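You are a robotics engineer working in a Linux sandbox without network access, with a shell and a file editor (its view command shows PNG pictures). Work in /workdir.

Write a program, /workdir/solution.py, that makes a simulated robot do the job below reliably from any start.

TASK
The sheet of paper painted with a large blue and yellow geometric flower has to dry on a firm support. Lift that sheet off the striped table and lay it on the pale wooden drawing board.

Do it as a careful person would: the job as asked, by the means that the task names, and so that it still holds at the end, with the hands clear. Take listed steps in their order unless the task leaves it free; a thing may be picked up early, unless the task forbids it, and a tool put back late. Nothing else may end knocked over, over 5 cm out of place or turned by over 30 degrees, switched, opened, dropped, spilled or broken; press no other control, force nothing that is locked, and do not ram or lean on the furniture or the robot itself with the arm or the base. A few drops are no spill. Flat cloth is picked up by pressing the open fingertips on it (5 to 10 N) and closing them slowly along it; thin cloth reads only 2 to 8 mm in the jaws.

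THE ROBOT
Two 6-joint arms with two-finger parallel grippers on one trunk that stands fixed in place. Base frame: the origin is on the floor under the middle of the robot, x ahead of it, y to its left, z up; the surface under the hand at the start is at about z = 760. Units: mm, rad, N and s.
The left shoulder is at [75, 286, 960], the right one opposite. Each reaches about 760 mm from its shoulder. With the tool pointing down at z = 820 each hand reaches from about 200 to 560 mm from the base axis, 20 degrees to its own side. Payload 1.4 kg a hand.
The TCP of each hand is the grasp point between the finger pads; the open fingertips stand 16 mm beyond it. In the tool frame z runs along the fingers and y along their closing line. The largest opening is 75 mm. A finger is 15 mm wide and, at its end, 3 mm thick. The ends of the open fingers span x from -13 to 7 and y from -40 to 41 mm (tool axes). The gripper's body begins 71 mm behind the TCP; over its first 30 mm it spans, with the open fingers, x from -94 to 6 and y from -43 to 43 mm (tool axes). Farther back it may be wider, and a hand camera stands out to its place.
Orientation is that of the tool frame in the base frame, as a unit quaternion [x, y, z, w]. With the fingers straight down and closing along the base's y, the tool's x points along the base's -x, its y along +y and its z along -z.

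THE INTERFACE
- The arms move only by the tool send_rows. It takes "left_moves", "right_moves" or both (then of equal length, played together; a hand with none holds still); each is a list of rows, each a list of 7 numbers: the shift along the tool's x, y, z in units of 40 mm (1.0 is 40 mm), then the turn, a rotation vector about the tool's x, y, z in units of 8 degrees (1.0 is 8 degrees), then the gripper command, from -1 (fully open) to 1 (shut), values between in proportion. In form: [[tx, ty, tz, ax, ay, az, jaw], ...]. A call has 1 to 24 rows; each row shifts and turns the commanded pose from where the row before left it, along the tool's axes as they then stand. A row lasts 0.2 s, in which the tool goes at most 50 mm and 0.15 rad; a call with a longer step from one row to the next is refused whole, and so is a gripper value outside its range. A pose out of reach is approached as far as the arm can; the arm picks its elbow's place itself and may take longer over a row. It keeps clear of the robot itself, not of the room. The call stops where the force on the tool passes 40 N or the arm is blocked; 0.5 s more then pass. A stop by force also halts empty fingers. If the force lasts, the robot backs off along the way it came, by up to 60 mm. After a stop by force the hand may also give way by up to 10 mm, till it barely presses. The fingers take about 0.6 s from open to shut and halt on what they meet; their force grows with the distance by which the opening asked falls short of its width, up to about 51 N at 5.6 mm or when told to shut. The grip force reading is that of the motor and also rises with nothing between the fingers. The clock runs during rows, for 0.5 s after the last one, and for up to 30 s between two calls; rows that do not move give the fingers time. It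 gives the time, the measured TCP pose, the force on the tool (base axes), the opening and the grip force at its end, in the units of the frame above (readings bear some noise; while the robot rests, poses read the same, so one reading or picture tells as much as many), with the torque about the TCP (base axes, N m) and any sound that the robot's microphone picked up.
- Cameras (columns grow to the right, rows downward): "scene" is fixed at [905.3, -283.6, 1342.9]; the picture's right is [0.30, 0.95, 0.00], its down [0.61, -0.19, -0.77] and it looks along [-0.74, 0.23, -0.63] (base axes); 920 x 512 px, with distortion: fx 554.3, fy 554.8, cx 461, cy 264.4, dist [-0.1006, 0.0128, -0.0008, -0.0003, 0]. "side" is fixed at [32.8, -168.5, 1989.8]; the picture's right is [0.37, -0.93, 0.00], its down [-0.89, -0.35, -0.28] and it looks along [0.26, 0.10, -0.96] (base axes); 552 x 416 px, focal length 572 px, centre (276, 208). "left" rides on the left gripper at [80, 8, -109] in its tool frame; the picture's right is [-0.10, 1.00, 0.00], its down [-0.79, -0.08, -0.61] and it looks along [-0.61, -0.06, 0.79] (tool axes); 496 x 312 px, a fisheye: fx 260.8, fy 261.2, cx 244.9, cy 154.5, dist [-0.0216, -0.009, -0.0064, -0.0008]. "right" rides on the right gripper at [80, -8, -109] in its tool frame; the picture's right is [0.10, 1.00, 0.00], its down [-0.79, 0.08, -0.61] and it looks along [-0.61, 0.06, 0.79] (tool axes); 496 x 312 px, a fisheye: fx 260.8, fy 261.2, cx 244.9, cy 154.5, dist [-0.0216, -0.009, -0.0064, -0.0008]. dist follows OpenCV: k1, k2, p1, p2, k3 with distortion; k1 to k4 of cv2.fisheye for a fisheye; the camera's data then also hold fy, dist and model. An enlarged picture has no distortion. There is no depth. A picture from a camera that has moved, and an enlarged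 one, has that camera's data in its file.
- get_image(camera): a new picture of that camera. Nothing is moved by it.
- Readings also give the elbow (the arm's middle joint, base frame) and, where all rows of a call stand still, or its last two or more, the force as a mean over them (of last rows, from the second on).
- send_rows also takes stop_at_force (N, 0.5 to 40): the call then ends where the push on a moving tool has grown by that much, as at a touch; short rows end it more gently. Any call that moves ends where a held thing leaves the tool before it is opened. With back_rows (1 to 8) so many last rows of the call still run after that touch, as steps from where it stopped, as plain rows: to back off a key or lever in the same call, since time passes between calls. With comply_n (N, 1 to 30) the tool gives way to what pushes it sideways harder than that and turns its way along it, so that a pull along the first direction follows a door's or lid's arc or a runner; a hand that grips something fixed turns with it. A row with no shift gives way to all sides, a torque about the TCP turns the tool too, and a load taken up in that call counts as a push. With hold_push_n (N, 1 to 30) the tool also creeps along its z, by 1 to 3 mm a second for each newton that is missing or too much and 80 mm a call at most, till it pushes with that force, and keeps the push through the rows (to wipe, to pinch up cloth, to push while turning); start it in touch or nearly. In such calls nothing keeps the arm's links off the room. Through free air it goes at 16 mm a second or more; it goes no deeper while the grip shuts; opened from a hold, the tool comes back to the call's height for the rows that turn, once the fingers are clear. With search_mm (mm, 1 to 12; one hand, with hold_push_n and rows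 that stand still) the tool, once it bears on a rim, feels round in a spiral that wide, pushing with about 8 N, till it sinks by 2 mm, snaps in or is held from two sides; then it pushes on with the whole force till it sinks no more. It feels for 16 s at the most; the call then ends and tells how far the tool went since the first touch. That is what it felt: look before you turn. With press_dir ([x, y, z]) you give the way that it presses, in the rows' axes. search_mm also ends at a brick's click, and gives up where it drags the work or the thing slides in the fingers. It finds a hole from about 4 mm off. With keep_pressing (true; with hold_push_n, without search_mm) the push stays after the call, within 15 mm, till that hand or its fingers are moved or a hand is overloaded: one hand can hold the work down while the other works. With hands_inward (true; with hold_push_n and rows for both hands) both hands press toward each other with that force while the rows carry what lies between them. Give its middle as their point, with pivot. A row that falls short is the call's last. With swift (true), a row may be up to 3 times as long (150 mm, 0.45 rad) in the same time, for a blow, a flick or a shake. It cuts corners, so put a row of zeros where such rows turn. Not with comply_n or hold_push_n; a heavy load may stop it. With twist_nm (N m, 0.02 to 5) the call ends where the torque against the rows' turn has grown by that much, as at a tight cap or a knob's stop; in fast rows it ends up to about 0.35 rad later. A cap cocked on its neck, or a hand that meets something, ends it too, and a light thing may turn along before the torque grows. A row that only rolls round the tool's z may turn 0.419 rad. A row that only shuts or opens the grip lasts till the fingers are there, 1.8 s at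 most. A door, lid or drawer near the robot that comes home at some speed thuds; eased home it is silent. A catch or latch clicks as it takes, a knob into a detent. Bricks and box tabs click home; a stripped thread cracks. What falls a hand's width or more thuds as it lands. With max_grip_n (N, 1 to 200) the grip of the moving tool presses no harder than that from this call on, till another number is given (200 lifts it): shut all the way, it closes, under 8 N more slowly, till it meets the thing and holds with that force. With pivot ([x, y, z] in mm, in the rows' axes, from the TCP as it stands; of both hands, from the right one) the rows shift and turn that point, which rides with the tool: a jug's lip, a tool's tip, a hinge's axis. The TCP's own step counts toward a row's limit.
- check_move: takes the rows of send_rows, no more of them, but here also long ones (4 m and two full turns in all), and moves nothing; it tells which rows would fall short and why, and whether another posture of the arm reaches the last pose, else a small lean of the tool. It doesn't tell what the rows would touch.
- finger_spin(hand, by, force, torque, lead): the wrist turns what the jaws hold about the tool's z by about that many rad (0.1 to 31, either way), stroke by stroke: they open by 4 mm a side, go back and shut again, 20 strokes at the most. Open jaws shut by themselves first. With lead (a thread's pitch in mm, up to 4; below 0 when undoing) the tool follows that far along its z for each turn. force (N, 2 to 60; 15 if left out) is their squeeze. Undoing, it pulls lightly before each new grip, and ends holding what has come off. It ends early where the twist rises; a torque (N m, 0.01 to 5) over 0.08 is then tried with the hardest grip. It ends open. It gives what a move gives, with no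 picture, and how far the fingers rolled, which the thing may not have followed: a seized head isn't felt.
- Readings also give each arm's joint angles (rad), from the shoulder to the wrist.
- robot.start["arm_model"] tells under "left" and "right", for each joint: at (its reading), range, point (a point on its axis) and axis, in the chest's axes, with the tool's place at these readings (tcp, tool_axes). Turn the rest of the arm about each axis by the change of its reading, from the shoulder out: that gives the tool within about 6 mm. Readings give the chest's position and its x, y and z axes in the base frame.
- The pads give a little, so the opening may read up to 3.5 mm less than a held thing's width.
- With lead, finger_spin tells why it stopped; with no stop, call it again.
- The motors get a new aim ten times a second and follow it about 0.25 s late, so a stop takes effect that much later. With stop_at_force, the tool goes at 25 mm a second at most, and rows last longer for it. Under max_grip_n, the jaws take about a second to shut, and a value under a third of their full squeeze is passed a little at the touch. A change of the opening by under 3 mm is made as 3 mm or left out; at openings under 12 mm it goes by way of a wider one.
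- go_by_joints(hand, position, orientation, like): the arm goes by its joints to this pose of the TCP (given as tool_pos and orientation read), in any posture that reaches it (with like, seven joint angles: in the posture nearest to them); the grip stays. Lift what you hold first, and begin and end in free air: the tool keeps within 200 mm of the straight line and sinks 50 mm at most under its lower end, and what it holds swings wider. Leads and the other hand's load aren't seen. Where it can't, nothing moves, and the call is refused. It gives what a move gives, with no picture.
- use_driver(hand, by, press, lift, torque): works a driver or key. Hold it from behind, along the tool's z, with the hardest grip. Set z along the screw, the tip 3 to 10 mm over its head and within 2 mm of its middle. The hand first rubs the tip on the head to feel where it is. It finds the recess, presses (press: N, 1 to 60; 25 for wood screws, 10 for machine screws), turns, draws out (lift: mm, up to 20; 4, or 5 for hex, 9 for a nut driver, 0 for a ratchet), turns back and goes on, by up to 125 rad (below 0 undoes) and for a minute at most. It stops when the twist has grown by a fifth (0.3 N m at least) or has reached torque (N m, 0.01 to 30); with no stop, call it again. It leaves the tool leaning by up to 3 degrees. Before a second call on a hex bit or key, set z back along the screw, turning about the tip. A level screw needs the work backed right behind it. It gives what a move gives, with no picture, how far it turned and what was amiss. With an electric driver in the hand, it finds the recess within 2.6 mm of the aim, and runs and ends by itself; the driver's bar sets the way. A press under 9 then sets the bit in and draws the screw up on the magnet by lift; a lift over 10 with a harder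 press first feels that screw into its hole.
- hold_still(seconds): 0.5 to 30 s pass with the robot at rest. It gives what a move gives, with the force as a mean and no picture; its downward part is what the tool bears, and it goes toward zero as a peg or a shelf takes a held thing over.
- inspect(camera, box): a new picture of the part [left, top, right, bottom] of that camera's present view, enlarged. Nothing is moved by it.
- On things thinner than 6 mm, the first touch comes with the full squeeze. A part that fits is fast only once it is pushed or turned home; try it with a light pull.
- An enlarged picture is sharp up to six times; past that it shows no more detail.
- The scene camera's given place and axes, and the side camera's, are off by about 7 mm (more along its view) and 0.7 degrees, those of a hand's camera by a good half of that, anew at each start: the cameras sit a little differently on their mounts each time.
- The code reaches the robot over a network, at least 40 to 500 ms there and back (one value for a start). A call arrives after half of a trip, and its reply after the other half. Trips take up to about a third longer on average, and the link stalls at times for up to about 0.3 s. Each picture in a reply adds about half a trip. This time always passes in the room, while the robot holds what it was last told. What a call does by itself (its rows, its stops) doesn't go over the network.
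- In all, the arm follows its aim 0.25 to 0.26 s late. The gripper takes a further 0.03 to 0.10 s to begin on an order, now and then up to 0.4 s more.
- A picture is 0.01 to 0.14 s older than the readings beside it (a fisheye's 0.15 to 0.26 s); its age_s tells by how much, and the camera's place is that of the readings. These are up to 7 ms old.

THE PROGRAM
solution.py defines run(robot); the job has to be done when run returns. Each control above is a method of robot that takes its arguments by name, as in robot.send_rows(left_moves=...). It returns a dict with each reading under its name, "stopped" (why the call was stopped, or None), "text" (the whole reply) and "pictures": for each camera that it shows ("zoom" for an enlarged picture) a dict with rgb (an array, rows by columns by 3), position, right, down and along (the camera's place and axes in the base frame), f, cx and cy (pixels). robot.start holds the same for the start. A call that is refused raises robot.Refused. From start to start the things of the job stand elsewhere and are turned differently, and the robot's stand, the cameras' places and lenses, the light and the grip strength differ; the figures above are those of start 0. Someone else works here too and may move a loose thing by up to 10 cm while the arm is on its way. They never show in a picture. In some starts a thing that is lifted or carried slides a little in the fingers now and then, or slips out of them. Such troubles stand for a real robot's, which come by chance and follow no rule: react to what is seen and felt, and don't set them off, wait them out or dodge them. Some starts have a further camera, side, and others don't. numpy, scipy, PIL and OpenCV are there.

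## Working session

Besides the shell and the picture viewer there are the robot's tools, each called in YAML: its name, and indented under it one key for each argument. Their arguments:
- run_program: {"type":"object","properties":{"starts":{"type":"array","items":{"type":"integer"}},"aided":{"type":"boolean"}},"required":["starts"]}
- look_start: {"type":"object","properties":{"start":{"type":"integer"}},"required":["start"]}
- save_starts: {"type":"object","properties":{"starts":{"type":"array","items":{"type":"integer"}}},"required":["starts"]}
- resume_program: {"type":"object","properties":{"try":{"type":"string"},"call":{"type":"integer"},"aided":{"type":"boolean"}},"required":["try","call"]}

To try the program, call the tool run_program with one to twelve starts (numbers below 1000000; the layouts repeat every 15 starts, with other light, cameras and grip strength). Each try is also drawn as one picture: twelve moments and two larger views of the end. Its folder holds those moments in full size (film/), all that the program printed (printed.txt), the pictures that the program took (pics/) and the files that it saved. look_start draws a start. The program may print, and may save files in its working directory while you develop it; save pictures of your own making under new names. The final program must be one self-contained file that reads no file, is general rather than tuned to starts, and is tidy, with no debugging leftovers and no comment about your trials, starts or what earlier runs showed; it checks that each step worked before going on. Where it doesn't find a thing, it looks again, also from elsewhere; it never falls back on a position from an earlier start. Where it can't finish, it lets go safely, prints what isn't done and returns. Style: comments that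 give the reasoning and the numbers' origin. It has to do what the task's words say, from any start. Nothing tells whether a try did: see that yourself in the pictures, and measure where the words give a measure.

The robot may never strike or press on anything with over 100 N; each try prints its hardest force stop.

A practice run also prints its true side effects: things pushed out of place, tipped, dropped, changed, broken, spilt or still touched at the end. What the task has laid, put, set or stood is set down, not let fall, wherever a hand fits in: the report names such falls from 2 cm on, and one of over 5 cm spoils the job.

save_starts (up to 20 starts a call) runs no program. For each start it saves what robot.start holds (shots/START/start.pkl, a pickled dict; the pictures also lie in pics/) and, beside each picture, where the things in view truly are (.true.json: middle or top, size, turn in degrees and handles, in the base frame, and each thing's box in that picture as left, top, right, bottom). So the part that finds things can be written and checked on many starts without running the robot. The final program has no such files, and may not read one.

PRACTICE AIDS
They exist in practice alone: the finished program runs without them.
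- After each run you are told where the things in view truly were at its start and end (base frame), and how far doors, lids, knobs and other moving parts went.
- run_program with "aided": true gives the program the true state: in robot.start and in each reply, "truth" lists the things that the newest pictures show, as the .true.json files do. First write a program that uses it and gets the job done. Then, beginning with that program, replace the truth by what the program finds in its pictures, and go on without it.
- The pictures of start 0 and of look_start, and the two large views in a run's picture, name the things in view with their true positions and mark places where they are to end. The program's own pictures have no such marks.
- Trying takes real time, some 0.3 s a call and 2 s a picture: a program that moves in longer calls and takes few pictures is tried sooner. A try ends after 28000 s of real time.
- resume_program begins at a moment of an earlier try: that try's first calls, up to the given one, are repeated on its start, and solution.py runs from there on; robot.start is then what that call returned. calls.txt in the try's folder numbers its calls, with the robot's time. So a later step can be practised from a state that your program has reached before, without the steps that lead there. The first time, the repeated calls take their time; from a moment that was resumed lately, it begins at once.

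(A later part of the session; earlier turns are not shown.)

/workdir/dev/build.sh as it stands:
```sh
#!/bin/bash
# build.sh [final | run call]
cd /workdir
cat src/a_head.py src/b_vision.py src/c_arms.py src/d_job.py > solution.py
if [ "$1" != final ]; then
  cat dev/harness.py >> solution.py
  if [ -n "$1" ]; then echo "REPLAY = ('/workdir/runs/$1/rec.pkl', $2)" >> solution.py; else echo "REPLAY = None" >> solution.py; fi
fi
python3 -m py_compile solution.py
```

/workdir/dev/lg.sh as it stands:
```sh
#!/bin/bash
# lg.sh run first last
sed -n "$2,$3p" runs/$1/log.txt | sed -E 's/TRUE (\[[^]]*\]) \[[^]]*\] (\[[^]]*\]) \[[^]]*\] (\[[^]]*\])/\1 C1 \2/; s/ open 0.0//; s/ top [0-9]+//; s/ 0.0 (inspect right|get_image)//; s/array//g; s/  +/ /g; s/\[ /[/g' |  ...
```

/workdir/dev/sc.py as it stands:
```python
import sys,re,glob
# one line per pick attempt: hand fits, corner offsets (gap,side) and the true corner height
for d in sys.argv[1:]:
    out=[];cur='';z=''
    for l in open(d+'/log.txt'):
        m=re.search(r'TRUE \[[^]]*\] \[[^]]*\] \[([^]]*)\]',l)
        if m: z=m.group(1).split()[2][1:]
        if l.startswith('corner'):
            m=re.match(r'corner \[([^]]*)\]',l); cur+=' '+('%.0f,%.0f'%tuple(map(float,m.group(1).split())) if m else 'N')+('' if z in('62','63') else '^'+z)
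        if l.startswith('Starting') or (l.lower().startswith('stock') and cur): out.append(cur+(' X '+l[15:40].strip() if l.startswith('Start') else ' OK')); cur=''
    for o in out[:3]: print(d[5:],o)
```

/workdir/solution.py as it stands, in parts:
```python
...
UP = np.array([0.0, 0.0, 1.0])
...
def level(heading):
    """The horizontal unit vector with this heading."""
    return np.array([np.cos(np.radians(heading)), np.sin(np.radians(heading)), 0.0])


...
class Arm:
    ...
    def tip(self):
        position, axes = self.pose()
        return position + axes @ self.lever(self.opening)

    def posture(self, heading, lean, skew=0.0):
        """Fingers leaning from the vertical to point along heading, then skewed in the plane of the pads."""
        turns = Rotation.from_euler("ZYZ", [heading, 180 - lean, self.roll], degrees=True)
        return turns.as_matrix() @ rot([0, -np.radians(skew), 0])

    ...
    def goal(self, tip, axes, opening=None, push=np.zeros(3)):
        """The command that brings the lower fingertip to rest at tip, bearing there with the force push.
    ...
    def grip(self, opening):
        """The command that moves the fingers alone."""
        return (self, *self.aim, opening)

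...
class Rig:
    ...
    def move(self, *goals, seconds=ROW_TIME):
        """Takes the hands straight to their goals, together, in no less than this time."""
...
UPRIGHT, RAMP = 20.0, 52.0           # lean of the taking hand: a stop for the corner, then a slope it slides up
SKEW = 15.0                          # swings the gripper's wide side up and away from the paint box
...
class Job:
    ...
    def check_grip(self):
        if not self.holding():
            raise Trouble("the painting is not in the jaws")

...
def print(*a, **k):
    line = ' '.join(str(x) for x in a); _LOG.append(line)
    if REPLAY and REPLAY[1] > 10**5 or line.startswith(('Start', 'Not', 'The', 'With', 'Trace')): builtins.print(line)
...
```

run_program:
  starts: [101,11,26,41,20,35,303]
  aided: true

```text
start 101: the program ran to its end; ended at 72 s after 49 calls; force stops 0; side effects: none; picture: runs/024_start101/film.png
truly, at the start (base frame, mm): flower painting middle [643.0, -70.0, 761.0], its own corners [[564.0, 12.0, 762.0], [575.0, -156.0, 763.0], [720.0, -150.0, 762.0], [714.0, 15.0, 762.0]], 0% lying open; drawing board middle [363.0, 99.0, 763.0], turned -67.0 degrees; paper towel middle [570.0, -245.0, 760.0], its own corners [[517.0, -164.0, 761.0], [490.0, -301.0, 760.0], [623.0, -327.0, 760.0], [649.0, -189.0, 761.0]], 0% lying open; mixing flap middle [590.0, -315.0, 772.0], turned to 180.0 degrees (shut 0.0, open 180.0); bronze pan middle [661.0, -225.0, 767.0], turned -90.0 degrees; copper pan middle [661.0, -241.0, 767.0], turned -90.0 degrees; deep gold pan middle [661.0, -257.0, 767.0], turned -90.0 degrees; pearl pink pan middle [661.0, -273.0, 767.0], turned -90.0 degrees; olive pan middle [683.0, -225.0, 767.0], turned -90.0 degrees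; sap green pan middle [683.0, -241.0, 767.0], turned -90.0 degrees; pale gold pan middle [661.0, -289.0, 767.0], turned -90.0 degrees; forest green pan middle [683.0, -257.0, 767.0], turned -90.0 degrees; bright gold pan middle [661.0, -305.0, 767.0], turned -90.0 degrees; blank sheet middle [575.0, 490.0, 760.0], its own corners [[494.0, 567.0, 761.0], [506.0, 402.0, 761.0], [656.0, 413.0, 761.0], [644.0, 578.0, 761.0]], 0% lying open; indigo pan middle [683.0, -273.0, 767.0], turned -90.0 degrees; silver pan middle [661.0, -321.0, 767.0], turned -90.0 degrees
truly, at the end (base frame, mm): flower painting middle [358.0, 123.0, 767.0], its own corners [[251.0, 160.0, 768.0], [336.0, 15.0, 769.0], [463.0, 86.0, 768.0], [383.0, 230.0, 768.0]], 0% lying open; drawing board middle [363.0, 99.0, 763.0], turned -67.0 degrees; paper towel middle [570.0, -245.0, 760.0], its own corners [[517.0, -164.0, 761.0], [490.0, -301.0, 760.0], [623.0, -327.0, 760.0], [649.0, -189.0, 761.0]], 0% lying open; mixing flap middle [590.0, -315.0, 772.0], turned to 180.0 degrees (shut 0.0, open 180.0); blank sheet middle [575.0, 490.0, 760.0], its own corners [[494.0, 567.0, 761.0], [506.0, 402.0, 761.0], [656.0, 413.0, 761.0], [644.0, 578.0, 761.0]], 0% lying open; mixing dish middle [545.0, -510.0, 767.0], turned -87.0 degrees; deep gold pan middle [661.0, -257.0, 767.0], turned -90.0 degrees; copper pan middle [661.0, -241.0, 767.0], turned -90.0 degrees; pearl pink pan middle [661.0, -273.0, 767.0], turned -90.0 degrees; bronze pan middle [661.0, -225.0, 767.0], turned -90.0 degrees; pale gold pan middle [661.0, -289.0, 767.0], turned -90.0 degrees; bright gold pan middle [661.0, -305.0, 767.0], turned -90.0 degrees; silver pan middle [661.0, -321.0, 767.0], turned -90.0 degrees; pearl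 blue pan middle [660.0, -337.0, 767.0], turned -90.0 degrees; pearl green pan middle [660.0, -353.0, 767.0], turned -90.0 degrees; forest green pan middle [683.0, -257.0, 767.0], turned -90.0 degrees
truly, parts that move: mixing flap turns from 0 (shut) to 180 (open) degrees: 180 at the start, 180 to 180 on the way, 180 at the end
The pick: heading 47 pull 8 lean 60
The painting lies on the drawing board.

start 11: the program ran to its end; ended at 64 s after 50 calls; force stops 0; side effects: none; picture: runs/024_start11/film.png
truly, at the start (base frame, mm): flower painting middle [643.0, -70.0, 761.0], its own corners [[564.0, 12.0, 762.0], [575.0, -157.0, 763.0], [720.0, -150.0, 762.0], [714.0, 15.0, 762.0]], 0% lying open; drawing board middle [363.0, 99.0, 763.0], turned -67.0 degrees; paper towel middle [570.0, -245.0, 760.0], its own corners [[517.0, -164.0, 761.0], [490.0, -301.0, 760.0], [623.0, -327.0, 760.0], [649.0, -189.0, 761.0]], 0% lying open; mixing flap middle [590.0, -315.0, 772.0], turned to 180.0 degrees (shut 0.0, open 180.0); bronze pan middle [661.0, -225.0, 767.0], turned -90.0 degrees; copper pan middle [661.0, -241.0, 767.0], turned -90.0 degrees; deep gold pan middle [661.0, -257.0, 767.0], turned -90.0 degrees; pearl pink pan middle [661.0, -273.0, 767.0], turned -90.0 degrees; pale gold pan middle [661.0, -289.0, 767.0], turned -90.0 degrees; olive pan middle [683.0, -225.0, 767.0], turned -90.0 degrees; bright gold pan middle [661.0, -305.0, 767.0], turned -90.0 degrees; sap green pan middle [683.0, -241.0, 767.0], turned -90.0 degrees; forest green pan middle [683.0, -257.0, 767.0], turned -90.0 degrees; silver pan middle [660.0, -321.0, 767.0], turned -90.0 degrees; indigo pan middle [683.0, -273.0, 767.0], turned -90.0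 degrees; pearl blue pan middle [660.0, -337.0, 767.0], turned -90.0 degrees
truly, at the end (base frame, mm): flower painting middle [348.0, 114.0, 767.0], its own corners [[240.0, 150.0, 768.0], [328.0, 5.0, 769.0], [453.0, 78.0, 768.0], [371.0, 222.0, 768.0]], 0% lying open; drawing board middle [363.0, 99.0, 763.0], turned -67.0 degrees; paper towel middle [570.0, -245.0, 760.0], its own corners [[517.0, -164.0, 761.0], [490.0, -301.0, 760.0], [623.0, -327.0, 760.0], [649.0, -189.0, 761.0]], 0% lying open; mixing flap middle [590.0, -315.0, 772.0], turned to 180.0 degrees (shut 0.0, open 180.0); blank sheet middle [575.0, 490.0, 760.0], its own corners [[495.0, 567.0, 761.0], [506.0, 402.0, 761.0], [656.0, 413.0, 761.0], [644.0, 577.0, 761.0]], 0% lying open; mixing dish middle [545.0, -510.0, 767.0], turned -87.0 degrees; deep gold pan middle [661.0, -257.0, 767.0], turned -90.0 degrees; copper pan middle [661.0, -241.0, 767.0], turned -90.0 degrees; pearl pink pan middle [661.0, -273.0, 767.0], turned -90.0 degrees; bronze pan middle [661.0, -225.0, 767.0], turned -90.0 degrees; pale gold pan middle [661.0, -289.0, 767.0], turned -90.0 degrees; bright gold pan middle [661.0, -305.0, 767.0], turned -90.0 degrees; silver pan middle [660.0, -321.0, 767.0], turned -90.0 degrees; pearl blue pan middle [660.0, -337.0, 767.0], turned -90.0 degrees; pearl green pan middle [660.0, -353.0, 767.0], turned -90.0 degrees; forest green pan middle [683.0, -257.0, 767.0], turned -90.0 degrees
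truly, parts that move: mixing flap turns from 0 (shut) to 180 (open) degrees: 180 at the start, 180 to 180 on the way, 180 at the end
The pick: heading 47 pull 16 lean 52
The painting lies on the drawing board.

start 26: the program ran to its end; ended at 70 s after 57 calls; force stops 0; side effects: none; picture: runs/024_start26/film.png
truly, at the start (base frame, mm): flower painting middle [643.0, -70.0, 761.0], its own corners [[564.0, 12.0, 762.0], [575.0, -156.0, 763.0], [720.0, -150.0, 762.0], [714.0, 15.0, 762.0]], 0% lying open; drawing board middle [363.0, 99.0, 763.0], turned -67.0 degrees; paper towel middle [570.0, -245.0, 760.0], its own corners [[517.0, -164.0, 761.0], [490.0, -301.0, 760.0], [623.0, -327.0, 760.0], [649.0, -189.0, 761.0]], 0% lying open; mixing flap middle [590.0, -315.0, 772.0], turned to 180.0 degrees (shut 0.0, open 180.0); bronze pan middle [661.0, -225.0, 767.0], turned -90.0 degrees; copper pan middle [661.0, -241.0, 767.0], turned -90.0 degrees; deep gold pan middle [661.0, -257.0, 767.0], turned -90.0 degrees; pearl pink pan middle [661.0, -273.0, 767.0], turned -90.0 degrees; olive pan middle [683.0, -225.0, 767.0], turned -90.0 degrees; blank sheet middle [575.0, 490.0, 760.0], its own corners [[494.0, 567.0, 761.0], [506.0, 402.0, 761.0], [656.0, 413.0, 761.0], [644.0, 578.0, 761.0]], 0% lying open; sap green pan middle [683.0, -241.0, 767.0], turned -90.0 degrees; pale gold pan middle [661.0, -289.0, 767.0], turned -90.0 degrees; forest green pan middle [683.0, -257.0, 767.0], turned -90.0 degrees; bright gold pan middle [661.0, -305.0, 767.0], turned -90.0 degrees; indigo pan middle [683.0, -273.0, 767.0], turned -90.0 degrees; kneaded eraser middle [764.0, 109.0, 766.0]
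truly, at the end (base frame, mm): flower painting middle [353.0, 106.0, 767.0], its own corners [[244.0, 138.0, 768.0], [336.0, -3.0, 769.0], [459.0, 74.0, 768.0], [373.0, 215.0, 768.0]], 0% lying open; drawing board middle [363.0, 99.0, 763.0], turned -67.0 degrees; paper towel middle [570.0, -245.0, 760.0], its own corners [[517.0, -164.0, 761.0], [490.0, -301.0, 760.0], [623.0, -327.0, 760.0], [649.0, -189.0, 761.0]], 0% lying open; blank sheet middle [575.0, 490.0, 760.0], its own corners [[494.0, 567.0, 761.0], [506.0, 402.0, 761.0], [656.0, 413.0, 761.0], [644.0, 578.0, 761.0]], 0% lying open; mixing flap middle [590.0, -315.0, 772.0], turned to 180.0 degrees (shut 0.0, open 180.0); mixing dish middle [545.0, -510.0, 767.0], turned -87.0 degrees; deep gold pan middle [661.0, -257.0, 767.0], turned -90.0 degrees; copper pan middle [661.0, -241.0, 767.0], turned -90.0 degrees; pearl pink pan middle [661.0, -273.0, 767.0], turned -90.0 degrees; bronze pan middle [661.0, -225.0, 767.0], turned -90.0 degrees; pale gold pan middle [661.0, -289.0, 767.0], turned -90.0 degrees; bright gold pan middle [661.0, -305.0, 767.0], turned -90.0 degrees; silver pan middle [661.0, -321.0, 767.0], turned -90.0 degrees; pearl blue pan middle [660.0, -337.0, 767.0], turned -90.0 degrees; pearl green pan middle [660.0, -353.0, 767.0], turned -90.0 degrees
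truly, parts that move: mixing flap turns from 0 (shut) to 180 (open) degrees: 180 at the start, 180 to 180 on the way, 180 at the end
The pick: heading 47 pull 16 lean 60
The painting lies on the drawing board.

start 41: the program ran to its end; ended at 83 s after 55 calls; force stops 0; side effects: none; picture: runs/024_start41/film.png
truly, at the start (base frame, mm): flower painting middle [643.0, -70.0, 761.0], its own corners [[564.0, 12.0, 762.0], [575.0, -157.0, 763.0], [720.0, -150.0, 762.0], [714.0, 15.0, 762.0]], 0% lying open; drawing board middle [363.0, 99.0, 763.0], turned -67.0 degrees; paper towel middle [570.0, -245.0, 760.0], its own corners [[517.0, -164.0, 761.0], [490.0, -301.0, 760.0], [623.0, -327.0, 760.0], [649.0, -189.0, 761.0]], 0% lying open; mixing flap middle [590.0, -315.0, 772.0], turned to 180.0 degrees (shut 0.0, open 180.0); bronze pan middle [661.0, -225.0, 767.0], turned -90.0 degrees; copper pan middle [661.0, -241.0, 767.0], turned -90.0 degrees; deep gold pan middle [661.0, -257.0, 767.0], turned -90.0 degrees; pearl pink pan middle [661.0, -273.0, 767.0], turned -90.0 degrees; olive pan middle [683.0, -225.0, 767.0], turned -90.0 degrees; pale gold pan middle [661.0, -289.0, 767.0], turned -90.0 degrees; sap green pan middle [683.0, -241.0, 767.0], turned -90.0 degrees; bright gold pan middle [661.0, -305.0, 767.0], turned -90.0 degrees; forest green pan middle [683.0, -257.0, 767.0], turned -90.0 degrees; indigo pan middle [683.0, -273.0, 767.0], turned -90.0 degrees; silver pan middle [660.0, -321.0, 767.0], turned -90.0 degrees; viridian pan middle [683.0, -289.0, 767.0], turned -90.0 degrees
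truly, at the end (base frame, mm): flower painting middle [362.0, 103.0, 767.0], its own corners [[253.0, 135.0, 768.0], [347.0, -6.0, 769.0], [469.0, 73.0, 768.0], [381.0, 213.0, 768.0]], 0% lying open; drawing board middle [363.0, 99.0, 763.0], turned -67.0 degrees; paper towel middle [570.0, -245.0, 760.0], its own corners [[517.0, -164.0, 761.0], [490.0, -301.0, 760.0], [623.0, -327.0, 760.0], [649.0, -189.0, 761.0]], 0% lying open; mixing flap middle [590.0, -315.0, 772.0], turned to 180.0 degrees (shut 0.0, open 180.0); blank sheet middle [575.0, 490.0, 760.0], its own corners [[495.0, 567.0, 761.0], [506.0, 402.0, 761.0], [656.0, 413.0, 761.0], [644.0, 577.0, 761.0]], 0% lying open; mixing dish middle [545.0, -510.0, 767.0], turned -87.0 degrees; deep gold pan middle [661.0, -257.0, 767.0], turned -90.0 degrees; copper pan middle [661.0, -241.0, 767.0], turned -90.0 degrees; pearl pink pan middle [661.0, -273.0, 767.0], turned -90.0 degrees; bronze pan middle [661.0, -225.0, 767.0], turned -90.0 degrees; pale gold pan middle [661.0, -289.0, 767.0], turned -90.0 degrees; bright gold pan middle [661.0, -305.0, 767.0], turned -90.0 degrees; silver pan middle [660.0, -321.0, 767.0], turned -90.0 degrees; pearl blue pan middle [660.0, -337.0, 767.0], turned -90.0 degrees; pearl green pan middle [660.0, -353.0, 767.0], turned -90.0 degrees; forest green pan middle [683.0, -257.0, 767.0], turned -90.0 degrees
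truly, parts that move: mixing flap turns from 0 (shut) to 180 (open) degrees: 180 at the start, 180 to 180 on the way, 180 at the end
The pick: heading 48 pull 16 lean 60
The painting lies on the drawing board.

start 20: the program ran to its end; ended at 73 s after 55 calls; force stops 0; side effects: none; picture: runs/024_start20/film.png
truly, at the start (base frame, mm): flower painting middle [593.0, -70.0, 761.0], its own corners [[514.0, 12.0, 762.0], [525.0, -157.0, 763.0], [670.0, -150.0, 762.0], [664.0, 15.0, 762.0]], 0% lying open; drawing board middle [419.0, 163.0, 763.0], turned 1.0 degrees; paper towel middle [520.0, -245.0, 760.0], its own corners [[467.0, -164.0, 761.0], [440.0, -301.0, 760.0], [573.0, -327.0, 760.0], [599.0, -189.0, 761.0]], 0% lying open; blank sheet middle [525.0, 490.0, 760.0], its own corners [[445.0, 567.0, 761.0], [456.0, 402.0, 761.0], [606.0, 413.0, 761.0], [594.0, 577.0, 761.0]], 0% lying open; mixing flap middle [540.0, -315.0, 772.0], turned to 180.0 degrees (shut 0.0, open 180.0); kneaded eraser middle [714.0, 108.0, 766.0]; bronze pan middle [611.0, -225.0, 767.0], turned -90.0 degrees; copper pan middle [611.0, -241.0, 767.0], turned -90.0 degrees
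truly, at the end (base frame, mm): flower painting middle [416.0, 168.0, 767.0], its own corners [[311.0, 124.0, 768.0], [472.0, 73.0, 769.0], [519.0, 210.0, 768.0], [363.0, 265.0, 768.0]], 0% lying open; drawing board middle [419.0, 163.0, 763.0], turned 1.0 degrees; paper towel middle [520.0, -245.0, 760.0], its own corners [[467.0, -164.0, 761.0], [440.0, -301.0, 760.0], [573.0, -327.0, 760.0], [599.0, -189.0, 761.0]], 0% lying open; mixing flap middle [540.0, -315.0, 772.0], turned to 180.0 degrees (shut 0.0, open 180.0); blank sheet middle [525.0, 490.0, 760.0], its own corners [[445.0, 567.0, 761.0], [456.0, 402.0, 761.0], [606.0, 413.0, 761.0], [594.0, 577.0, 761.0]], 0% lying open; deep gold pan middle [611.0, -257.0, 767.0], turned -90.0 degrees; copper pan middle [611.0, -241.0, 767.0], turned -90.0 degrees; pearl pink pan middle [611.0, -273.0, 767.0], turned -90.0 degrees; bronze pan middle [611.0, -225.0, 767.0], turned -90.0 degrees; pale gold pan middle [611.0, -289.0, 767.0], turned -90.0 degrees; bright gold pan middle [611.0, -305.0, 767.0], turned -90.0 degrees; silver pan middle [610.0, -321.0, 767.0], turned -90.0 degrees; mixing dish middle [495.0, -510.0, 767.0], turned -87.0 degrees; pearl blue pan middle [610.0, -337.0, 767.0], turned -90.0 degrees; pearl green pan middle [610.0, -353.0, 767.0], turned -90.0 degrees; forest green pan middle [633.0, -257.0, 767.0], turned -90.0 degrees
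truly, parts that move: mixing flap turns from 0 (shut) to 180 (open) degrees: 180 at the start, 180 to 180 on the way, 180 at the end
The pick: heading 47 pull 0 lean 45
The painting lies on the drawing board.

start 35: the program ran to its end; ended at 66 s after 57 calls; force stops 0; side effects: none; picture: runs/024_start35/film.png
truly, at the start (base frame, mm): flower painting middle [593.0, -70.0, 761.0], its own corners [[514.0, 12.0, 762.0], [525.0, -156.0, 763.0], [670.0, -150.0, 762.0], [664.0, 15.0, 762.0]], 0% lying open; drawing board middle [419.0, 163.0, 763.0], turned 1.0 degrees; paper towel middle [520.0, -245.0, 760.0], its own corners [[467.0, -164.0, 761.0], [440.0, -301.0, 760.0], [573.0, -327.0, 760.0], [599.0, -189.0, 761.0]], 0% lying open; mixing flap middle [540.0, -315.0, 772.0], turned to 180.0 degrees (shut 0.0, open 180.0); bronze pan middle [611.0, -225.0, 767.0], turned -90.0 degrees; copper pan middle [611.0, -241.0, 767.0], turned -90.0 degrees; deep gold pan middle [611.0, -257.0, 767.0], turned -90.0 degrees; olive pan middle [633.0, -225.0, 767.0], turned -90.0 degrees; pearl pink pan middle [611.0, -273.0, 767.0], turned -90.0 degrees; sap green pan middle [633.0, -241.0, 767.0], turned -90.0 degrees; pale gold pan middle [611.0, -289.0, 767.0], turned -90.0 degrees; forest green pan middle [633.0, -257.0, 767.0], turned -90.0 degrees; blank sheet middle [525.0, 490.0, 760.0], its own corners [[444.0, 567.0, 761.0], [456.0, 402.0, 761.0], [606.0, 413.0, 761.0], [594.0, 578.0, 761.0]], 0% lying open; bright gold pan middle [611.0, -305.0, 767.0], turned -90.0 degrees; indigo pan middle [633.0, -273.0, 767.0], turned -90.0 degrees; kneaded eraser middle [714.0, 109.0, 766.0]
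truly, at the end (base frame, mm): flower painting middle [410.0, 171.0, 767.0], its own corners [[304.0, 131.0, 768.0], [464.0, 75.0, 769.0], [514.0, 211.0, 768.0], [360.0, 270.0, 768.0]], 0% lying open; drawing board middle [419.0, 163.0, 763.0], turned 1.0 degrees; paper towel middle [520.0, -245.0, 760.0], its own corners [[467.0, -164.0, 761.0], [440.0, -301.0, 760.0], [573.0, -327.0, 760.0], [599.0, -189.0, 761.0]], 0% lying open; mixing flap middle [540.0, -315.0, 772.0], turned to 180.0 degrees (shut 0.0, open 180.0); blank sheet middle [525.0, 490.0, 760.0], its own corners [[444.0, 567.0, 761.0], [456.0, 402.0, 761.0], [606.0, 413.0, 761.0], [594.0, 578.0, 761.0]], 0% lying open; deep gold pan middle [611.0, -257.0, 767.0], turned -90.0 degrees; copper pan middle [611.0, -241.0, 767.0], turned -90.0 degrees; pearl pink pan middle [611.0, -273.0, 767.0], turned -90.0 degrees; bronze pan middle [611.0, -225.0, 767.0], turned -90.0 degrees; pale gold pan middle [611.0, -289.0, 767.0], turned -90.0 degrees; bright gold pan middle [611.0, -305.0, 767.0], turned -90.0 degrees; silver pan middle [611.0, -321.0, 767.0], turned -90.0 degrees; mixing dish middle [495.0, -510.0, 767.0], turned -87.0 degrees; pearl blue pan middle [610.0, -337.0, 767.0], turned -90.0 degrees; pearl green pan middle [610.0, -353.0, 767.0], turned -90.0 degrees; forest green pan middle [633.0, -257.0, 767.0], turned -90.0 degrees
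truly, parts that move: mixing flap turns from 0 (shut) to 180 (open) degrees: 180 at the start, 180 to 180 on the way, 180 at the end
The pick: heading 47 pull 0 lean 45
The painting lies on the drawing board.

start 303: the program ran to its end; ended at 61 s after 55 calls; force stops 0; side effects: none; picture: runs/024_start303/film.png
truly, at the start (base frame, mm): flower painting middle [643.0, -70.0, 761.0], its own corners [[564.0, 12.0, 762.0], [575.0, -157.0, 763.0], [720.0, -150.0, 762.0], [714.0, 15.0, 762.0]], 0% lying open; drawing board middle [369.0, 77.0, 763.0], turned -106.0 degrees; paper towel middle [570.0, -245.0, 760.0], its own corners [[517.0, -164.0, 761.0], [490.0, -301.0, 760.0], [623.0, -327.0, 760.0], [649.0, -189.0, 761.0]], 0% lying open; mixing flap middle [590.0, -315.0, 772.0], turned to 180.0 degrees (shut 0.0, open 180.0); bronze pan middle [661.0, -225.0, 767.0], turned -90.0 degrees; copper pan middle [661.0, -241.0, 767.0], turned -90.0 degrees; deep gold pan middle [661.0, -257.0, 767.0], turned -90.0 degrees; pearl pink pan middle [661.0, -273.0, 767.0], turned -90.0 degrees; pale gold pan middle [661.0, -289.0, 767.0], turned -90.0 degrees
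truly, at the end (base frame, mm): flower painting middle [363.0, 85.0, 767.0], its own corners [[257.0, 42.0, 768.0], [418.0, -10.0, 769.0], [466.0, 127.0, 768.0], [310.0, 183.0, 768.0]], 0% lying open; drawing board middle [369.0, 77.0, 763.0], turned -106.0 degrees; paper towel middle [570.0, -245.0, 760.0], its own corners [[517.0, -164.0, 761.0], [490.0, -301.0, 760.0], [623.0, -327.0, 760.0], [649.0, -189.0, 761.0]], 0% lying open; blank sheet middle [575.0, 490.0, 760.0], its own corners [[495.0, 567.0, 761.0], [506.0, 402.0, 761.0], [656.0, 413.0, 761.0], [644.0, 577.0, 761.0]], 0% lying open; mixing flap middle [590.0, -315.0, 772.0], turned to 180.0 degrees (shut 0.0, open 180.0); mixing dish middle [545.0, -510.0, 767.0], turned -87.0 degrees; deep gold pan middle [661.0, -257.0, 767.0], turned -90.0 degrees; pearl pink pan middle [661.0, -273.0, 767.0], turned -90.0 degrees; copper pan middle [661.0, -241.0, 767.0], turned -90.0 degrees; pale gold pan middle [661.0, -289.0, 767.0], turned -90.0 degrees; bronze pan middle [661.0, -225.0, 767.0], turned -90.0 degrees; bright gold pan middle [661.0, -305.0, 767.0], turned -90.0 degrees; silver pan middle [660.0, -321.0, 767.0], turned -90.0 degrees; pearl blue pan middle [660.0, -337.0, 767.0], turned -90.0 degrees; pearl green pan middle [660.0, -353.0, 767.0], turned -90.0 degrees; forest green pan middle [683.0, -257.0, 767.0], turned -90.0 degrees
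truly, parts that move: mixing flap turns from 0 (shut) to 180 (open) degrees: 180 at the start, 180 to 180 on the way, 180 at the end
The pick: heading 47 pull 8 lean 60
The painting lies on the drawing board.
```

```bash
cd /workdir; python3 dev/q3.py runs/024*; python3 dev/sc.py runs/024*; dev/lg.sh 024_start26 1 90 150 | grep -vE '^\[[0-9]+\] \[' | head -64; for r in runs/024*; do grep -E "^Stock" $r/log.txt | tail -1; done
```

```text
024_start101 fed 11 corner 11 side -0 rise 8 slid~3 read [ 0.5 -2.  -4. ] Fz [4.7 3.3 3.2] [-3.6 5.9 8.2] [ 2.8 0.2 -1. ]
024_start11 fed 14 corner 13 side 2 rise 9 slid~4 read [ 0.9 -1.5 -4. ] Fz [4.1 5.  2.9] [-3.3 5.1 1.9] [ 2. 0.1 -1.8]
024_start20 fed 12 corner 11 side 1 rise 8 slid~3 read [-0.8 -1.1 -1.4] Fz [4.  3.  7.7] [-5.3 -5.5 6.2] [1.1 0.7 0. ]
024_start26 fed 12 corner 12 side 1 rise 8 slid~4 read [ 0.8 -2.  -4.6] Fz [5.4 3.5 2.9] [-4.9 -0.4 12.3] [ 2.7 -0.7 -0.5]
024_start303 fed 13 corner 12 side 0 rise 8 slid~4 read [-2.1  0.1  0.2] Fz [5.7 5.9 3. ] [-2.8 -0.7 3.9] [-0.4 0.8 0.9]
024_start35 fed 12 corner 12 side 3 rise 9 slid~2 read [-0.5 -0.6 -0.9] Fz [5.5 3.8 6.7] [-3.6 -4.9 6.1] [ 2. 1.1 -0.2]
024_start41 fed 11 corner 11 side 0 rise 7 slid~4 read [ 0.3 -2.  -4.3] Fz [5.4 3.4 2.5] [-2.1 -0.3 11.3] [ 2.4 -0.2 -1.1]
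024_start101  5,0 5,2 4,2 1,-0 1,-0 N^71 OK
024_start11  11,-5 6,-2 4,-1 3,-1 1,0 N^72 OK
024_start20  10,-2 5,4 8,0 6,-0 5,-0 3,-1 1,-1 N^71 OK
024_start26  8,-5 2,5 7,2 5,1 5,1 4,-0 3,-0 1,-1 N^71 OK
024_start303  10,-0 3,5 9,0 6,-0 4,0 3,-0 1,-0 N^71 OK
024_start35  9,-3 2,5 7,1 6,1 4,0 4,-0 2,-1 1,-1 N^72 OK
024_start41  10,-8 4,4 8,1 8,0 4,-0 3,0 1,1 N^70 OK
sheet scene [639. -70.] 3; right [645. -55.] 3; side [633. -76.] 2;
Stock [639. -68. 761.] [362. 96. 766.] -185.0
The pick: heading 47 pull 16 lean 60
[1] 5.5 R [570.1 -159.5 836.5] F[-7.2 -0.2 0.5] w 49.0/0 L [549.9 1.2 907.2] F[0. 0.5 1.6] w 15.8/0 
[3] scene [643 -70 761] C1 [575 -156 763]
sheet scene [639. -69.] 3; right [645. -61.] 3; left [638. -70.] -1; side [632. -77.] 2;
correct right [-4.9 -0.4 12.3] [2.7 -0.7 -0.5]
correct left [-3.8 -1.5 8.7] [-0.5 2.5 3.1]
[7] 10.0 L [659.1 -45. 795.4] F[-12.3 4.4 3.3] w 15.8/0 
[8] 11.7 L [663.6 -48.2 776.6] F[-6.8 4. 3.7] w 15.8/0 
[9] 13.4 L [672. -30.9 774.6] F[-5.6 0.6 6.2] w 15.8/0 
[10] 14.7 L [667.1 -37.5 775.8] F[9.9 -2.8 0.2] w 15.8/0 
[11] 16.2 R [591.6 -134.1 792.7] F[1. -0.5 2. ] w 49.0/0 
corner [7.6 -4.8]
[13] 17.7 R [595. -138.4 785. ] F[-7.3 -0.2 1.1] w 49.0/0 
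[14] 19.3 R [596.7 -136.3 779.9] F[-4.7 -1.6 5.9] w 49.0/0 
[15] 20.8 R [596.3 -136.2 779. ] F[-8.3 -2.3 8.1] w 49.0/0 
corner [2.5 5. ]
[17] 22.3 R [587.4 -137. 782.7] F[5.2 0.2 -2.4] w 49.0/0 
[18] 24.2 R [590.6 -137. 780.7] F[3.9 0. 3.5] w 49.0/0 
[19] 25.6 R [590.3 -139. 779.2] F[-9.2 -0.6 8. ] w 49.0/0 
corner [7.4 2.1]
[21] 27.1 L [665.6 -41.6 775.2] F[-5.6 2.8 4.4] w 15.8/0 
corner [4.6 1. ]
[23] 28.6 L [665.9 -41.4 775.6] F[10.9 -3. 0.2] w 15.8/0 
corner [4.6 0.6]
[25] 30.1 L [664.9 -43. 775.6] F[1.5 0. 1.9] w 15.8/0 
corner [3.9 -0.1]
[27] 31.6 L [664.8 -43.4 775.5] F[5.1 -1.1 1.5] w 15.8/0 
corner [3. -0.3]
[29] 33.1 L [662.3 -46.1 775.7] F[5.3 -0.4 1.9] w 15.8/0 
corner [0.7 -0.6]
[31] 35.2 R [586.7 -142. 781.6] F[5.3 0.9 5.4] w 49.0/0 L [661.7 -46.8 775.7] F[6.9 -0.9 1. ] w 15.8/0 
[32] 37.2 R [582.4 -144.1 782.6] F[2.2 -0.3 3.5] w 48.6/0 L [658. -50.6 775.7] F[7.5 -0.9 1.5] w 15.8/0 
[33] 39.0 R [578.2 -148.3 782.6] F[4.6 2. 2.9] w 48.6/0 L [657.5 -51.4 775.7] F[7.2 -1.4 0.7] w 15.8/0 
[34] 40.3 L [654.1 -55.2 775.5] F[5.8 -0.8 0.7] w 15.8/0 
corner None
[36] 41.8 L [650.8 -59.4 775.7] F[7.6 -1.3 1.8] w 15.8/0 
[37] 43.6 R [580.2 -144.2 786.7] F[-0.4 0.2 -2.5] w 49.0/0 
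[38] 45.5 R [583.4 -141.8 790.3] F[-0.2 -1.5 -1.6] w 14.0/0 
[39] 47.3 R [583.3 -141.4 790.2] F[-1.2 -0.6 -1.2] w 1.4/60 
[40] 48.8 L [650.4 -52.5 791.2] F[9.9 -4.8 -5.2] w 15.8/0 
[41] 52.6 R [582. -142. 921.3] F[0.4 1.2 -2.1] w 1.4/60 L [294.2 394.5 980. ] F[4.7 0.4 2. ] w 15.8/0 
[42] scene [622 -95 863] C1 [576 -160 939]
[45] 56.8 R [338.6 21.8 921. ] F[3.2 0.9 0.4] w 1.4/60 
[46] scene [349 86 862] C1 [339 7 937]
[49] 61.0 R [337.1 17.8 794.1] F[-0.8 1.2 4.4] w 1.4/60 
[50] 62.7 R [340.6 22. 797.6] F[-2. -1.2 0. ] w 30.2/0 
[51] 65.0 R [326.7 -23.7 793.9] F[1.9 3. -3.1] w 30.2/0 
[52] 66.0 R [324.9 -36.1 872. ] F[-0.8 0.5 -3.9] w 30.2/0 
[53] 68.8 R [289.9 -254.7 983.9] F[-4.8 -1.4 -4.5] w 30.2/0 L [292.1 391.7 980.1] F[-3.9 1.1 -2.3] w 15.8/0 
[54] scene [353 106 767] C1 [336 -3 769]
sheet scene [350. 107.] 32; right [348. 105.] 33; left [336. 97.] 30; side [349. 102.] 32;
Stock [351. 103. 767.] [359. 95. 766.] 45.0
The painting lies on the drawing board.
Stock [360. 141. 767.] [365. 106. 766.] 44.0
Stock [338. 122. 767.] [358. 103. 766.] 41.0
Stock [410. 155. 767.] [418. 157. 766.] 36.0
Stock [351. 103. 767.] [359.  95. 766.] 45.0
Stock [356.  83. 767.] [369.  77. 766.] 33.0
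Stock [404. 172. 767.] [417. 163. 766.] 26.0
Stock [358. 102. 767.] [364.  96. 766.] 44.0
```

```bash
cd /workdir; cp -r src dev/src_v24; cat > dev/faults.py <<'E'

# ---- injected faults (development only), chosen by the layout
_run2 = run
def run(robot):
    x = round(next(t for t in robot.start['truth'] if t['name'] == 'drawing board')['centre'][0])
    kind = {338: 'lift', 291: 'board', 375: 'off', 337: 'half'}.get(x)
    print('The fault:', kind, x)
    done = []
    carry, set_down = Job.carry, Job.set_down
    def drop(j):
        done.append(1); j.rig.move(j.taker.grip(12), seconds=1.0); j.rig.move(j.taker.grip(0), seconds=1.0)
    def carry2(j):
        if not done and kind == 'lift': drop(j)
        if not done and kind == 'half':
            j.rig.move(j.taker.goal((j.taker.tip() + j.board.middle - level(100) * 66 + UP * 160) / 2, j.taker.posture(75, RAMP, SKEW)), seconds=1.5); drop(j)
        spot = carry(j)
        if not done and kind == 'board': drop(j); j.check_grip()
        if not done and kind == 'off': done.append(1); spot = spot + [20, -120, 0]
        return spot
    Job.carry = carry2
    _run2(robot)
E
dev/build.sh; cat dev/faults.py >> solution.py
```

```text
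(no output)
```

run_program:
  starts: [201,103,4,14]
  aided: true

```text
start 201: the program ran to its end; ended at 192 s after 140 calls; force stops 0; side effects: none; picture: runs/025_start201/film.png
truly, at the start (base frame, mm): flower painting middle [593.0, -70.0, 761.0], its own corners [[514.0, 12.0, 762.0], [525.0, -157.0, 763.0], [670.0, -150.0, 762.0], [664.0, 15.0, 762.0]], 0% lying open; drawing board middle [338.0, 184.0, 763.0], turned 4.0 degrees; paper towel middle [520.0, -245.0, 760.0], its own corners [[467.0, -164.0, 761.0], [440.0, -301.0, 760.0], [573.0, -327.0, 760.0], [599.0, -189.0, 761.0]], 0% lying open; mixing flap middle [540.0, -315.0, 772.0], turned to 180.0 degrees (shut 0.0, open 180.0); bronze pan middle [611.0, -225.0, 767.0], turned -90.0 degrees; copper pan middle [611.0, -241.0, 767.0], turned -90.0 degrees; deep gold pan middle [611.0, -257.0, 767.0], turned -90.0 degrees; pearl pink pan middle [611.0, -273.0, 767.0], turned -90.0 degrees; olive pan middle [633.0, -225.0, 767.0], turned -90.0 degrees; pan tray middle [647.0, -315.0, 768.0], turned -90.0 degrees
truly, at the end (base frame, mm): flower painting middle [329.0, 185.0, 767.0], its own corners [[233.0, 123.0, 768.0], [401.0, 102.0, 769.0], [422.0, 245.0, 768.0], [259.0, 271.0, 768.0]], 0% lying open; drawing board middle [338.0, 184.0, 763.0], turned 4.0 degrees; paper towel middle [520.0, -245.0, 760.0], its own corners [[467.0, -164.0, 761.0], [440.0, -301.0, 760.0], [573.0, -327.0, 760.0], [599.0, -189.0, 761.0]], 0% lying open; blank sheet middle [525.0, 490.0, 760.0], its own corners [[445.0, 567.0, 761.0], [456.0, 402.0, 761.0], [606.0, 413.0, 761.0], [594.0, 577.0, 761.0]], 0% lying open; mixing flap middle [540.0, -315.0, 772.0], turned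 to 180.0 degrees (shut 0.0, open 180.0); deep gold pan middle [611.0, -257.0, 767.0], turned -90.0 degrees; copper pan middle [611.0, -241.0, 767.0], turned -90.0 degrees; pearl pink pan middle [611.0, -273.0, 767.0], turned -90.0 degrees; bronze pan middle [611.0, -225.0, 767.0], turned -90.0 degrees; pale gold pan middle [611.0, -289.0, 767.0], turned -90.0 degrees; bright gold pan middle [611.0, -305.0, 767.0], turned -90.0 degrees; silver pan middle [610.0, -321.0, 767.0], turned -90.0 degrees; mixing dish middle [495.0, -510.0, 767.0], turned -87.0 degrees; pearl blue pan middle [610.0, -337.0, 767.0], turned -90.0 degrees; pearl green pan middle [610.0, -353.0, 767.0], turned -90.0 degrees; forest green pan middle [633.0, -257.0, 767.0], turned -90.0 degrees
truly, parts that move: mixing flap turns from 0 (shut) to 180 (open) degrees: 180 at the start, 180 to 180 on the way, 180 at the end; paint tin lid turns from 0 (shut) to 180 (open) degrees: 180 at the start, 180 to 180 on the way, 180 at the end
The fault: lift 338
The pick: heading 47 pull 8 lean 45
Starting over: the painting is not in the jaws
The pick: heading 52 pull 24 lean 45
Starting over: the corner is not to be seen
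The slide [601.3 -84.1 760. ] [ 0. 30.  0.]
The pick: heading 58 pull 0 lean 45
The painting lies on the drawing board.

start 103: the program ran to its end; ended at 56 s after 45 calls; force stops 0; side effects: none; picture: runs/025_start103/film.png
truly, at the start (base frame, mm): flower painting middle [543.0, -70.0, 761.0], its own corners [[464.0, 12.0, 762.0], [475.0, -156.0, 763.0], [620.0, -150.0, 762.0], [614.0, 15.0, 762.0]], 0% lying open; drawing board middle [291.0, 32.0, 763.0], turned 96.0 degrees; paper towel middle [470.0, -245.0, 760.0], its own corners [[417.0, -164.0, 761.0], [390.0, -301.0, 760.0], [523.0, -327.0, 760.0], [549.0, -189.0, 761.0]], 0% lying open; mixing flap middle [490.0, -315.0, 772.0], turned to 180.0 degrees (shut 0.0, open 180.0); bronze pan middle [561.0, -225.0, 767.0], turned -90.0 degrees; copper pan middle [561.0, -241.0, 767.0], turned -90.0 degrees; deep gold pan middle [561.0, -257.0, 767.0], turned -90.0 degrees; pearl pink pan middle [561.0, -273.0, 767.0], turned -90.0 degrees; olive pan middle [583.0, -225.0, 767.0], turned -90.0 degrees; pale gold pan middle [561.0, -289.0, 767.0], turned -90.0 degrees; sap green pan middle [583.0, -241.0, 767.0], turned -90.0 degrees; forest green pan middle [583.0, -257.0, 767.0], turned -90.0 degrees; bright gold pan middle [561.0, -305.0, 767.0], turned -90.0 degrees; indigo pan middle [583.0, -273.0, 767.0], turned -90.0 degrees; silver pan middle [560.0, -321.0, 767.0], turned -90.0 degrees; viridian pan middle [583.0, -289.0, 767.0], turned -90.0 degrees
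truly, at the end (base frame, mm): flower painting middle [281.0, 50.0, 767.0], its own corners [[195.0, -25.0, 768.0], [364.0, -22.0, 769.0], [364.0, 123.0, 768.0], [199.0, 125.0, 768.0]], 0% lying open; drawing board middle [291.0, 32.0, 763.0], turned 96.0 degrees; paper towel middle [470.0, -245.0, 760.0], its own corners [[417.0, -164.0, 761.0], [390.0, -301.0, 760.0], [523.0, -327.0, 760.0], [549.0, -189.0, 761.0]], 0% lying open; mixing flap middle [490.0, -315.0, 772.0], turned to 180.0 degrees (shut 0.0, open 180.0); blank sheet middle [475.0, 490.0, 760.0], its own corners [[395.0, 567.0, 761.0], [406.0, 402.0, 761.0], [556.0, 413.0, 761.0], [544.0, 577.0, 761.0]], 0% lying open; pearl pink pan middle [561.0, -273.0, 767.0], turned -90.0 degrees; deep gold pan middle [561.0, -257.0, 767.0], turned -90.0 degrees; pale gold pan middle [561.0, -289.0, 767.0], turned -90.0 degrees; copper pan middle [561.0, -241.0, 767.0], turned -90.0 degrees; bright gold pan middle [561.0, -305.0, 767.0], turned -90.0 degrees; bronze pan middle [561.0, -225.0, 767.0], turned -90.0 degrees; silver pan middle [560.0, -321.0, 767.0], turned -90.0 degrees; pearl blue pan middle [560.0, -337.0, 767.0], turned -90.0 degrees; pearl green pan middle [560.0, -353.0, 767.0], turned -90.0 degrees; mixing dish middle [445.0, -510.0, 767.0], turned -87.0 degrees; indigo pan middle [583.0, -273.0, 767.0], turned -90.0 degrees
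truly, parts that move: mixing flap turns from 0 (shut) to 180 (open) degrees: 180 at the start, 180 to 180 on the way, 180 at the end
The fault: board 291
The pick: heading 47 pull 8 lean 45
Starting over: the painting is not in the jaws
The painting lies on the drawing board.

start 4: the program ran to its end; ended at 92 s after 66 calls; force stops 0; side effects: none; picture: runs/025_start4/film.png
truly, at the start (base frame, mm): flower painting middle [643.0, -70.0, 761.0], its own corners [[564.0, 12.0, 762.0], [575.0, -157.0, 763.0], [720.0, -150.0, 762.0], [714.0, 15.0, 762.0]], 0% lying open; drawing board middle [375.0, 212.0, 763.0], turned 90.0 degrees; brush drawer middle [396.0, 290.0, 648.0], slid to 0.0 (shut 0.0, open 300.0); blank sheet middle [575.0, 490.0, 760.0], its own corners [[495.0, 567.0, 761.0], [506.0, 402.0, 761.0], [656.0, 413.0, 761.0], [644.0, 577.0, 761.0]], 0% lying open; paper towel middle [570.0, -245.0, 760.0], its own corners [[517.0, -164.0, 761.0], [490.0, -301.0, 760.0], [623.0, -327.0, 760.0], [649.0, -189.0, 761.0]], 0% lying open; kneaded eraser middle [764.0, 108.0, 766.0]; mixing flap middle [590.0, -315.0, 772.0], turned to 180.0 degrees (shut 0.0, open 180.0)
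truly, at the end (base frame, mm): flower painting middle [392.0, 219.0, 767.0], its own corners [[291.0, 166.0, 768.0], [456.0, 129.0, 769.0], [490.0, 270.0, 768.0], [330.0, 311.0, 768.0]], 0% lying open; drawing board middle [375.0, 212.0, 763.0], turned 90.0 degrees; paper towel middle [570.0, -245.0, 760.0], its own corners [[517.0, -164.0, 761.0], [490.0, -301.0, 760.0], [623.0, -327.0, 760.0], [649.0, -189.0, 761.0]], 0% lying open; brush drawer middle [396.0, 290.0, 648.0], slid to 0.0 (shut 0.0, open 300.0); mixing flap middle [590.0, -315.0, 772.0], turned to 180.0 degrees (shut 0.0, open 180.0); blank sheet middle [575.0, 490.0, 760.0], its own corners [[495.0, 567.0, 761.0], [506.0, 402.0, 761.0], [656.0, 413.0, 761.0], [644.0, 577.0, 761.0]], 0% lying open; mixing dish middle [545.0, -510.0, 767.0], turned -87.0 degrees; tube drawer middle [396.0, -490.0, 648.0], slid to 0.0 (shut 0.0, open 300.0); pearl pink pan middle [661.0, -273.0, 767.0], turned -90.0 degrees; deep gold pan middle [661.0, -257.0, 767.0], turned -90.0 degrees; pale gold pan middle [661.0, -289.0, 767.0], turned -90.0 degrees; copper pan middle [661.0, -241.0, 767.0], turned -90.0 degrees; bright gold pan middle [661.0, -305.0, 767.0], turned -90.0 degrees; bronze pan middle [661.0, -225.0, 767.0], turned -90.0 degrees; silver pan middle [660.0, -321.0, 767.0], turned -90.0 degrees; pearl blue pan middle [660.0, -337.0, 767.0], turned -90.0 degrees
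truly, parts that move: brush drawer slides from 0 (shut) to 300 (open) mm: 0 at the start, 0 to 0 on the way, 0 at the end; mixing flap turns from 0 (shut) to 180 (open) degrees: 180 at the start, 180 to 180 on the way, 180 at the end; tube drawer slides from 0 (shut) to 300 (open) mm: 0 at the start, 0 to 0 on the way, 0 at the end
The fault: off 375
The pick: heading 47 pull 8 lean 52
The slide [382.   67.4 766. ] [-14.4 137.5   0. ]
The painting lies on the drawing board.

start 14: the program ran to its end; ended at 90 s after 68 calls; force stops 0; side effects: none; picture: runs/025_start14/film.png
truly, at the start (base frame, mm): flower painting middle [593.0, -20.0, 761.0], its own corners [[514.0, 62.0, 762.0], [525.0, -106.0, 763.0], [670.0, -100.0, 762.0], [664.0, 65.0, 762.0]], 0% lying open; drawing board middle [337.0, 221.0, 763.0], turned 84.0 degrees; paper towel middle [520.0, -195.0, 760.0], its own corners [[467.0, -114.0, 761.0], [440.0, -251.0, 760.0], [573.0, -277.0, 760.0], [599.0, -139.0, 761.0]], 0% lying open; mixing flap middle [540.0, -265.0, 772.0], turned to 180.0 degrees (shut 0.0, open 180.0); bronze pan middle [611.0, -175.0, 767.0], turned -90.0 degrees; copper pan middle [611.0, -191.0, 767.0], turned -90.0 degrees; deep gold pan middle [611.0, -207.0, 767.0], turned -90.0 degrees; pearl pink pan middle [611.0, -223.0, 767.0], turned -90.0 degrees; olive pan middle [633.0, -175.0, 767.0], turned -90.0 degrees; pale gold pan middle [611.0, -239.0, 767.0], turned -90.0 degrees; sap green pan middle [633.0, -191.0, 767.0], turned -90.0 degrees; forest green pan middle [633.0, -207.0, 767.0], turned -90.0 degrees; bright gold pan middle [611.0, -255.0, 767.0], turned -90.0 degrees; indigo pan middle [633.0, -223.0, 767.0], turned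 -90.0 degrees; silver pan middle [611.0, -271.0, 767.0], turned -90.0 degrees; viridian pan middle [633.0, -239.0, 767.0], turned -90.0 degrees
truly, at the end (base frame, mm): flower painting middle [338.0, 221.0, 767.0], its own corners [[227.0, 247.0, 768.0], [328.0, 111.0, 769.0], [446.0, 195.0, 768.0], [352.0, 331.0, 768.0]], 0% lying open; drawing board middle [337.0, 221.0, 763.0], turned 84.0 degrees; paper towel middle [520.0, -195.0, 760.0], its own corners [[467.0, -114.0, 761.0], [440.0, -251.0, 760.0], [573.0, -277.0, 760.0], [599.0, -139.0, 761.0]], 0% lying open; mixing flap middle [540.0, -265.0, 772.0], turned to 180.0 degrees (shut 0.0, open 180.0); blank sheet middle [525.0, 540.0, 760.0], its own corners [[444.0, 617.0, 761.0], [456.0, 452.0, 761.0], [606.0, 463.0, 761.0], [594.0, 628.0, 761.0]], 0% lying open; mixing dish middle [495.0, -460.0, 767.0], turned -87.0 degrees; bright gold pan middle [611.0, -255.0, 767.0], turned -90.0 degrees; silver pan middle [611.0, -271.0, 767.0], turned -90.0 degrees; pale gold pan middle [611.0, -239.0, 767.0], turned -90.0 degrees; pearl pink pan middle [611.0, -223.0, 767.0], turned -90.0 degrees; pearl blue pan middle [610.0, -287.0, 767.0], turned -90.0 degrees; deep gold pan middle [611.0, -207.0, 767.0], turned -90.0 degrees; pearl green pan middle [610.0, -303.0, 767.0], turned -90.0 degrees; copper pan middle [611.0, -191.0, 767.0], turned -90.0 degrees; bronze pan middle [611.0, -175.0, 767.0], turned -90.0 degrees; turquoise pan middle [633.0, -255.0, 767.0], turned -90.0 degrees
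truly, parts that move: mixing flap turns from 0 (shut) to 180 (open) degrees: 180 at the start, 180 to 180 on the way, 180 at the end
The fault: half 337
The pick: heading 47 pull 8 lean 45
Starting over: the painting is not in the jaws
The slide [445.  128.6 766. ] [-125.1  108.1    0. ]
The painting lies on the drawing board.
```

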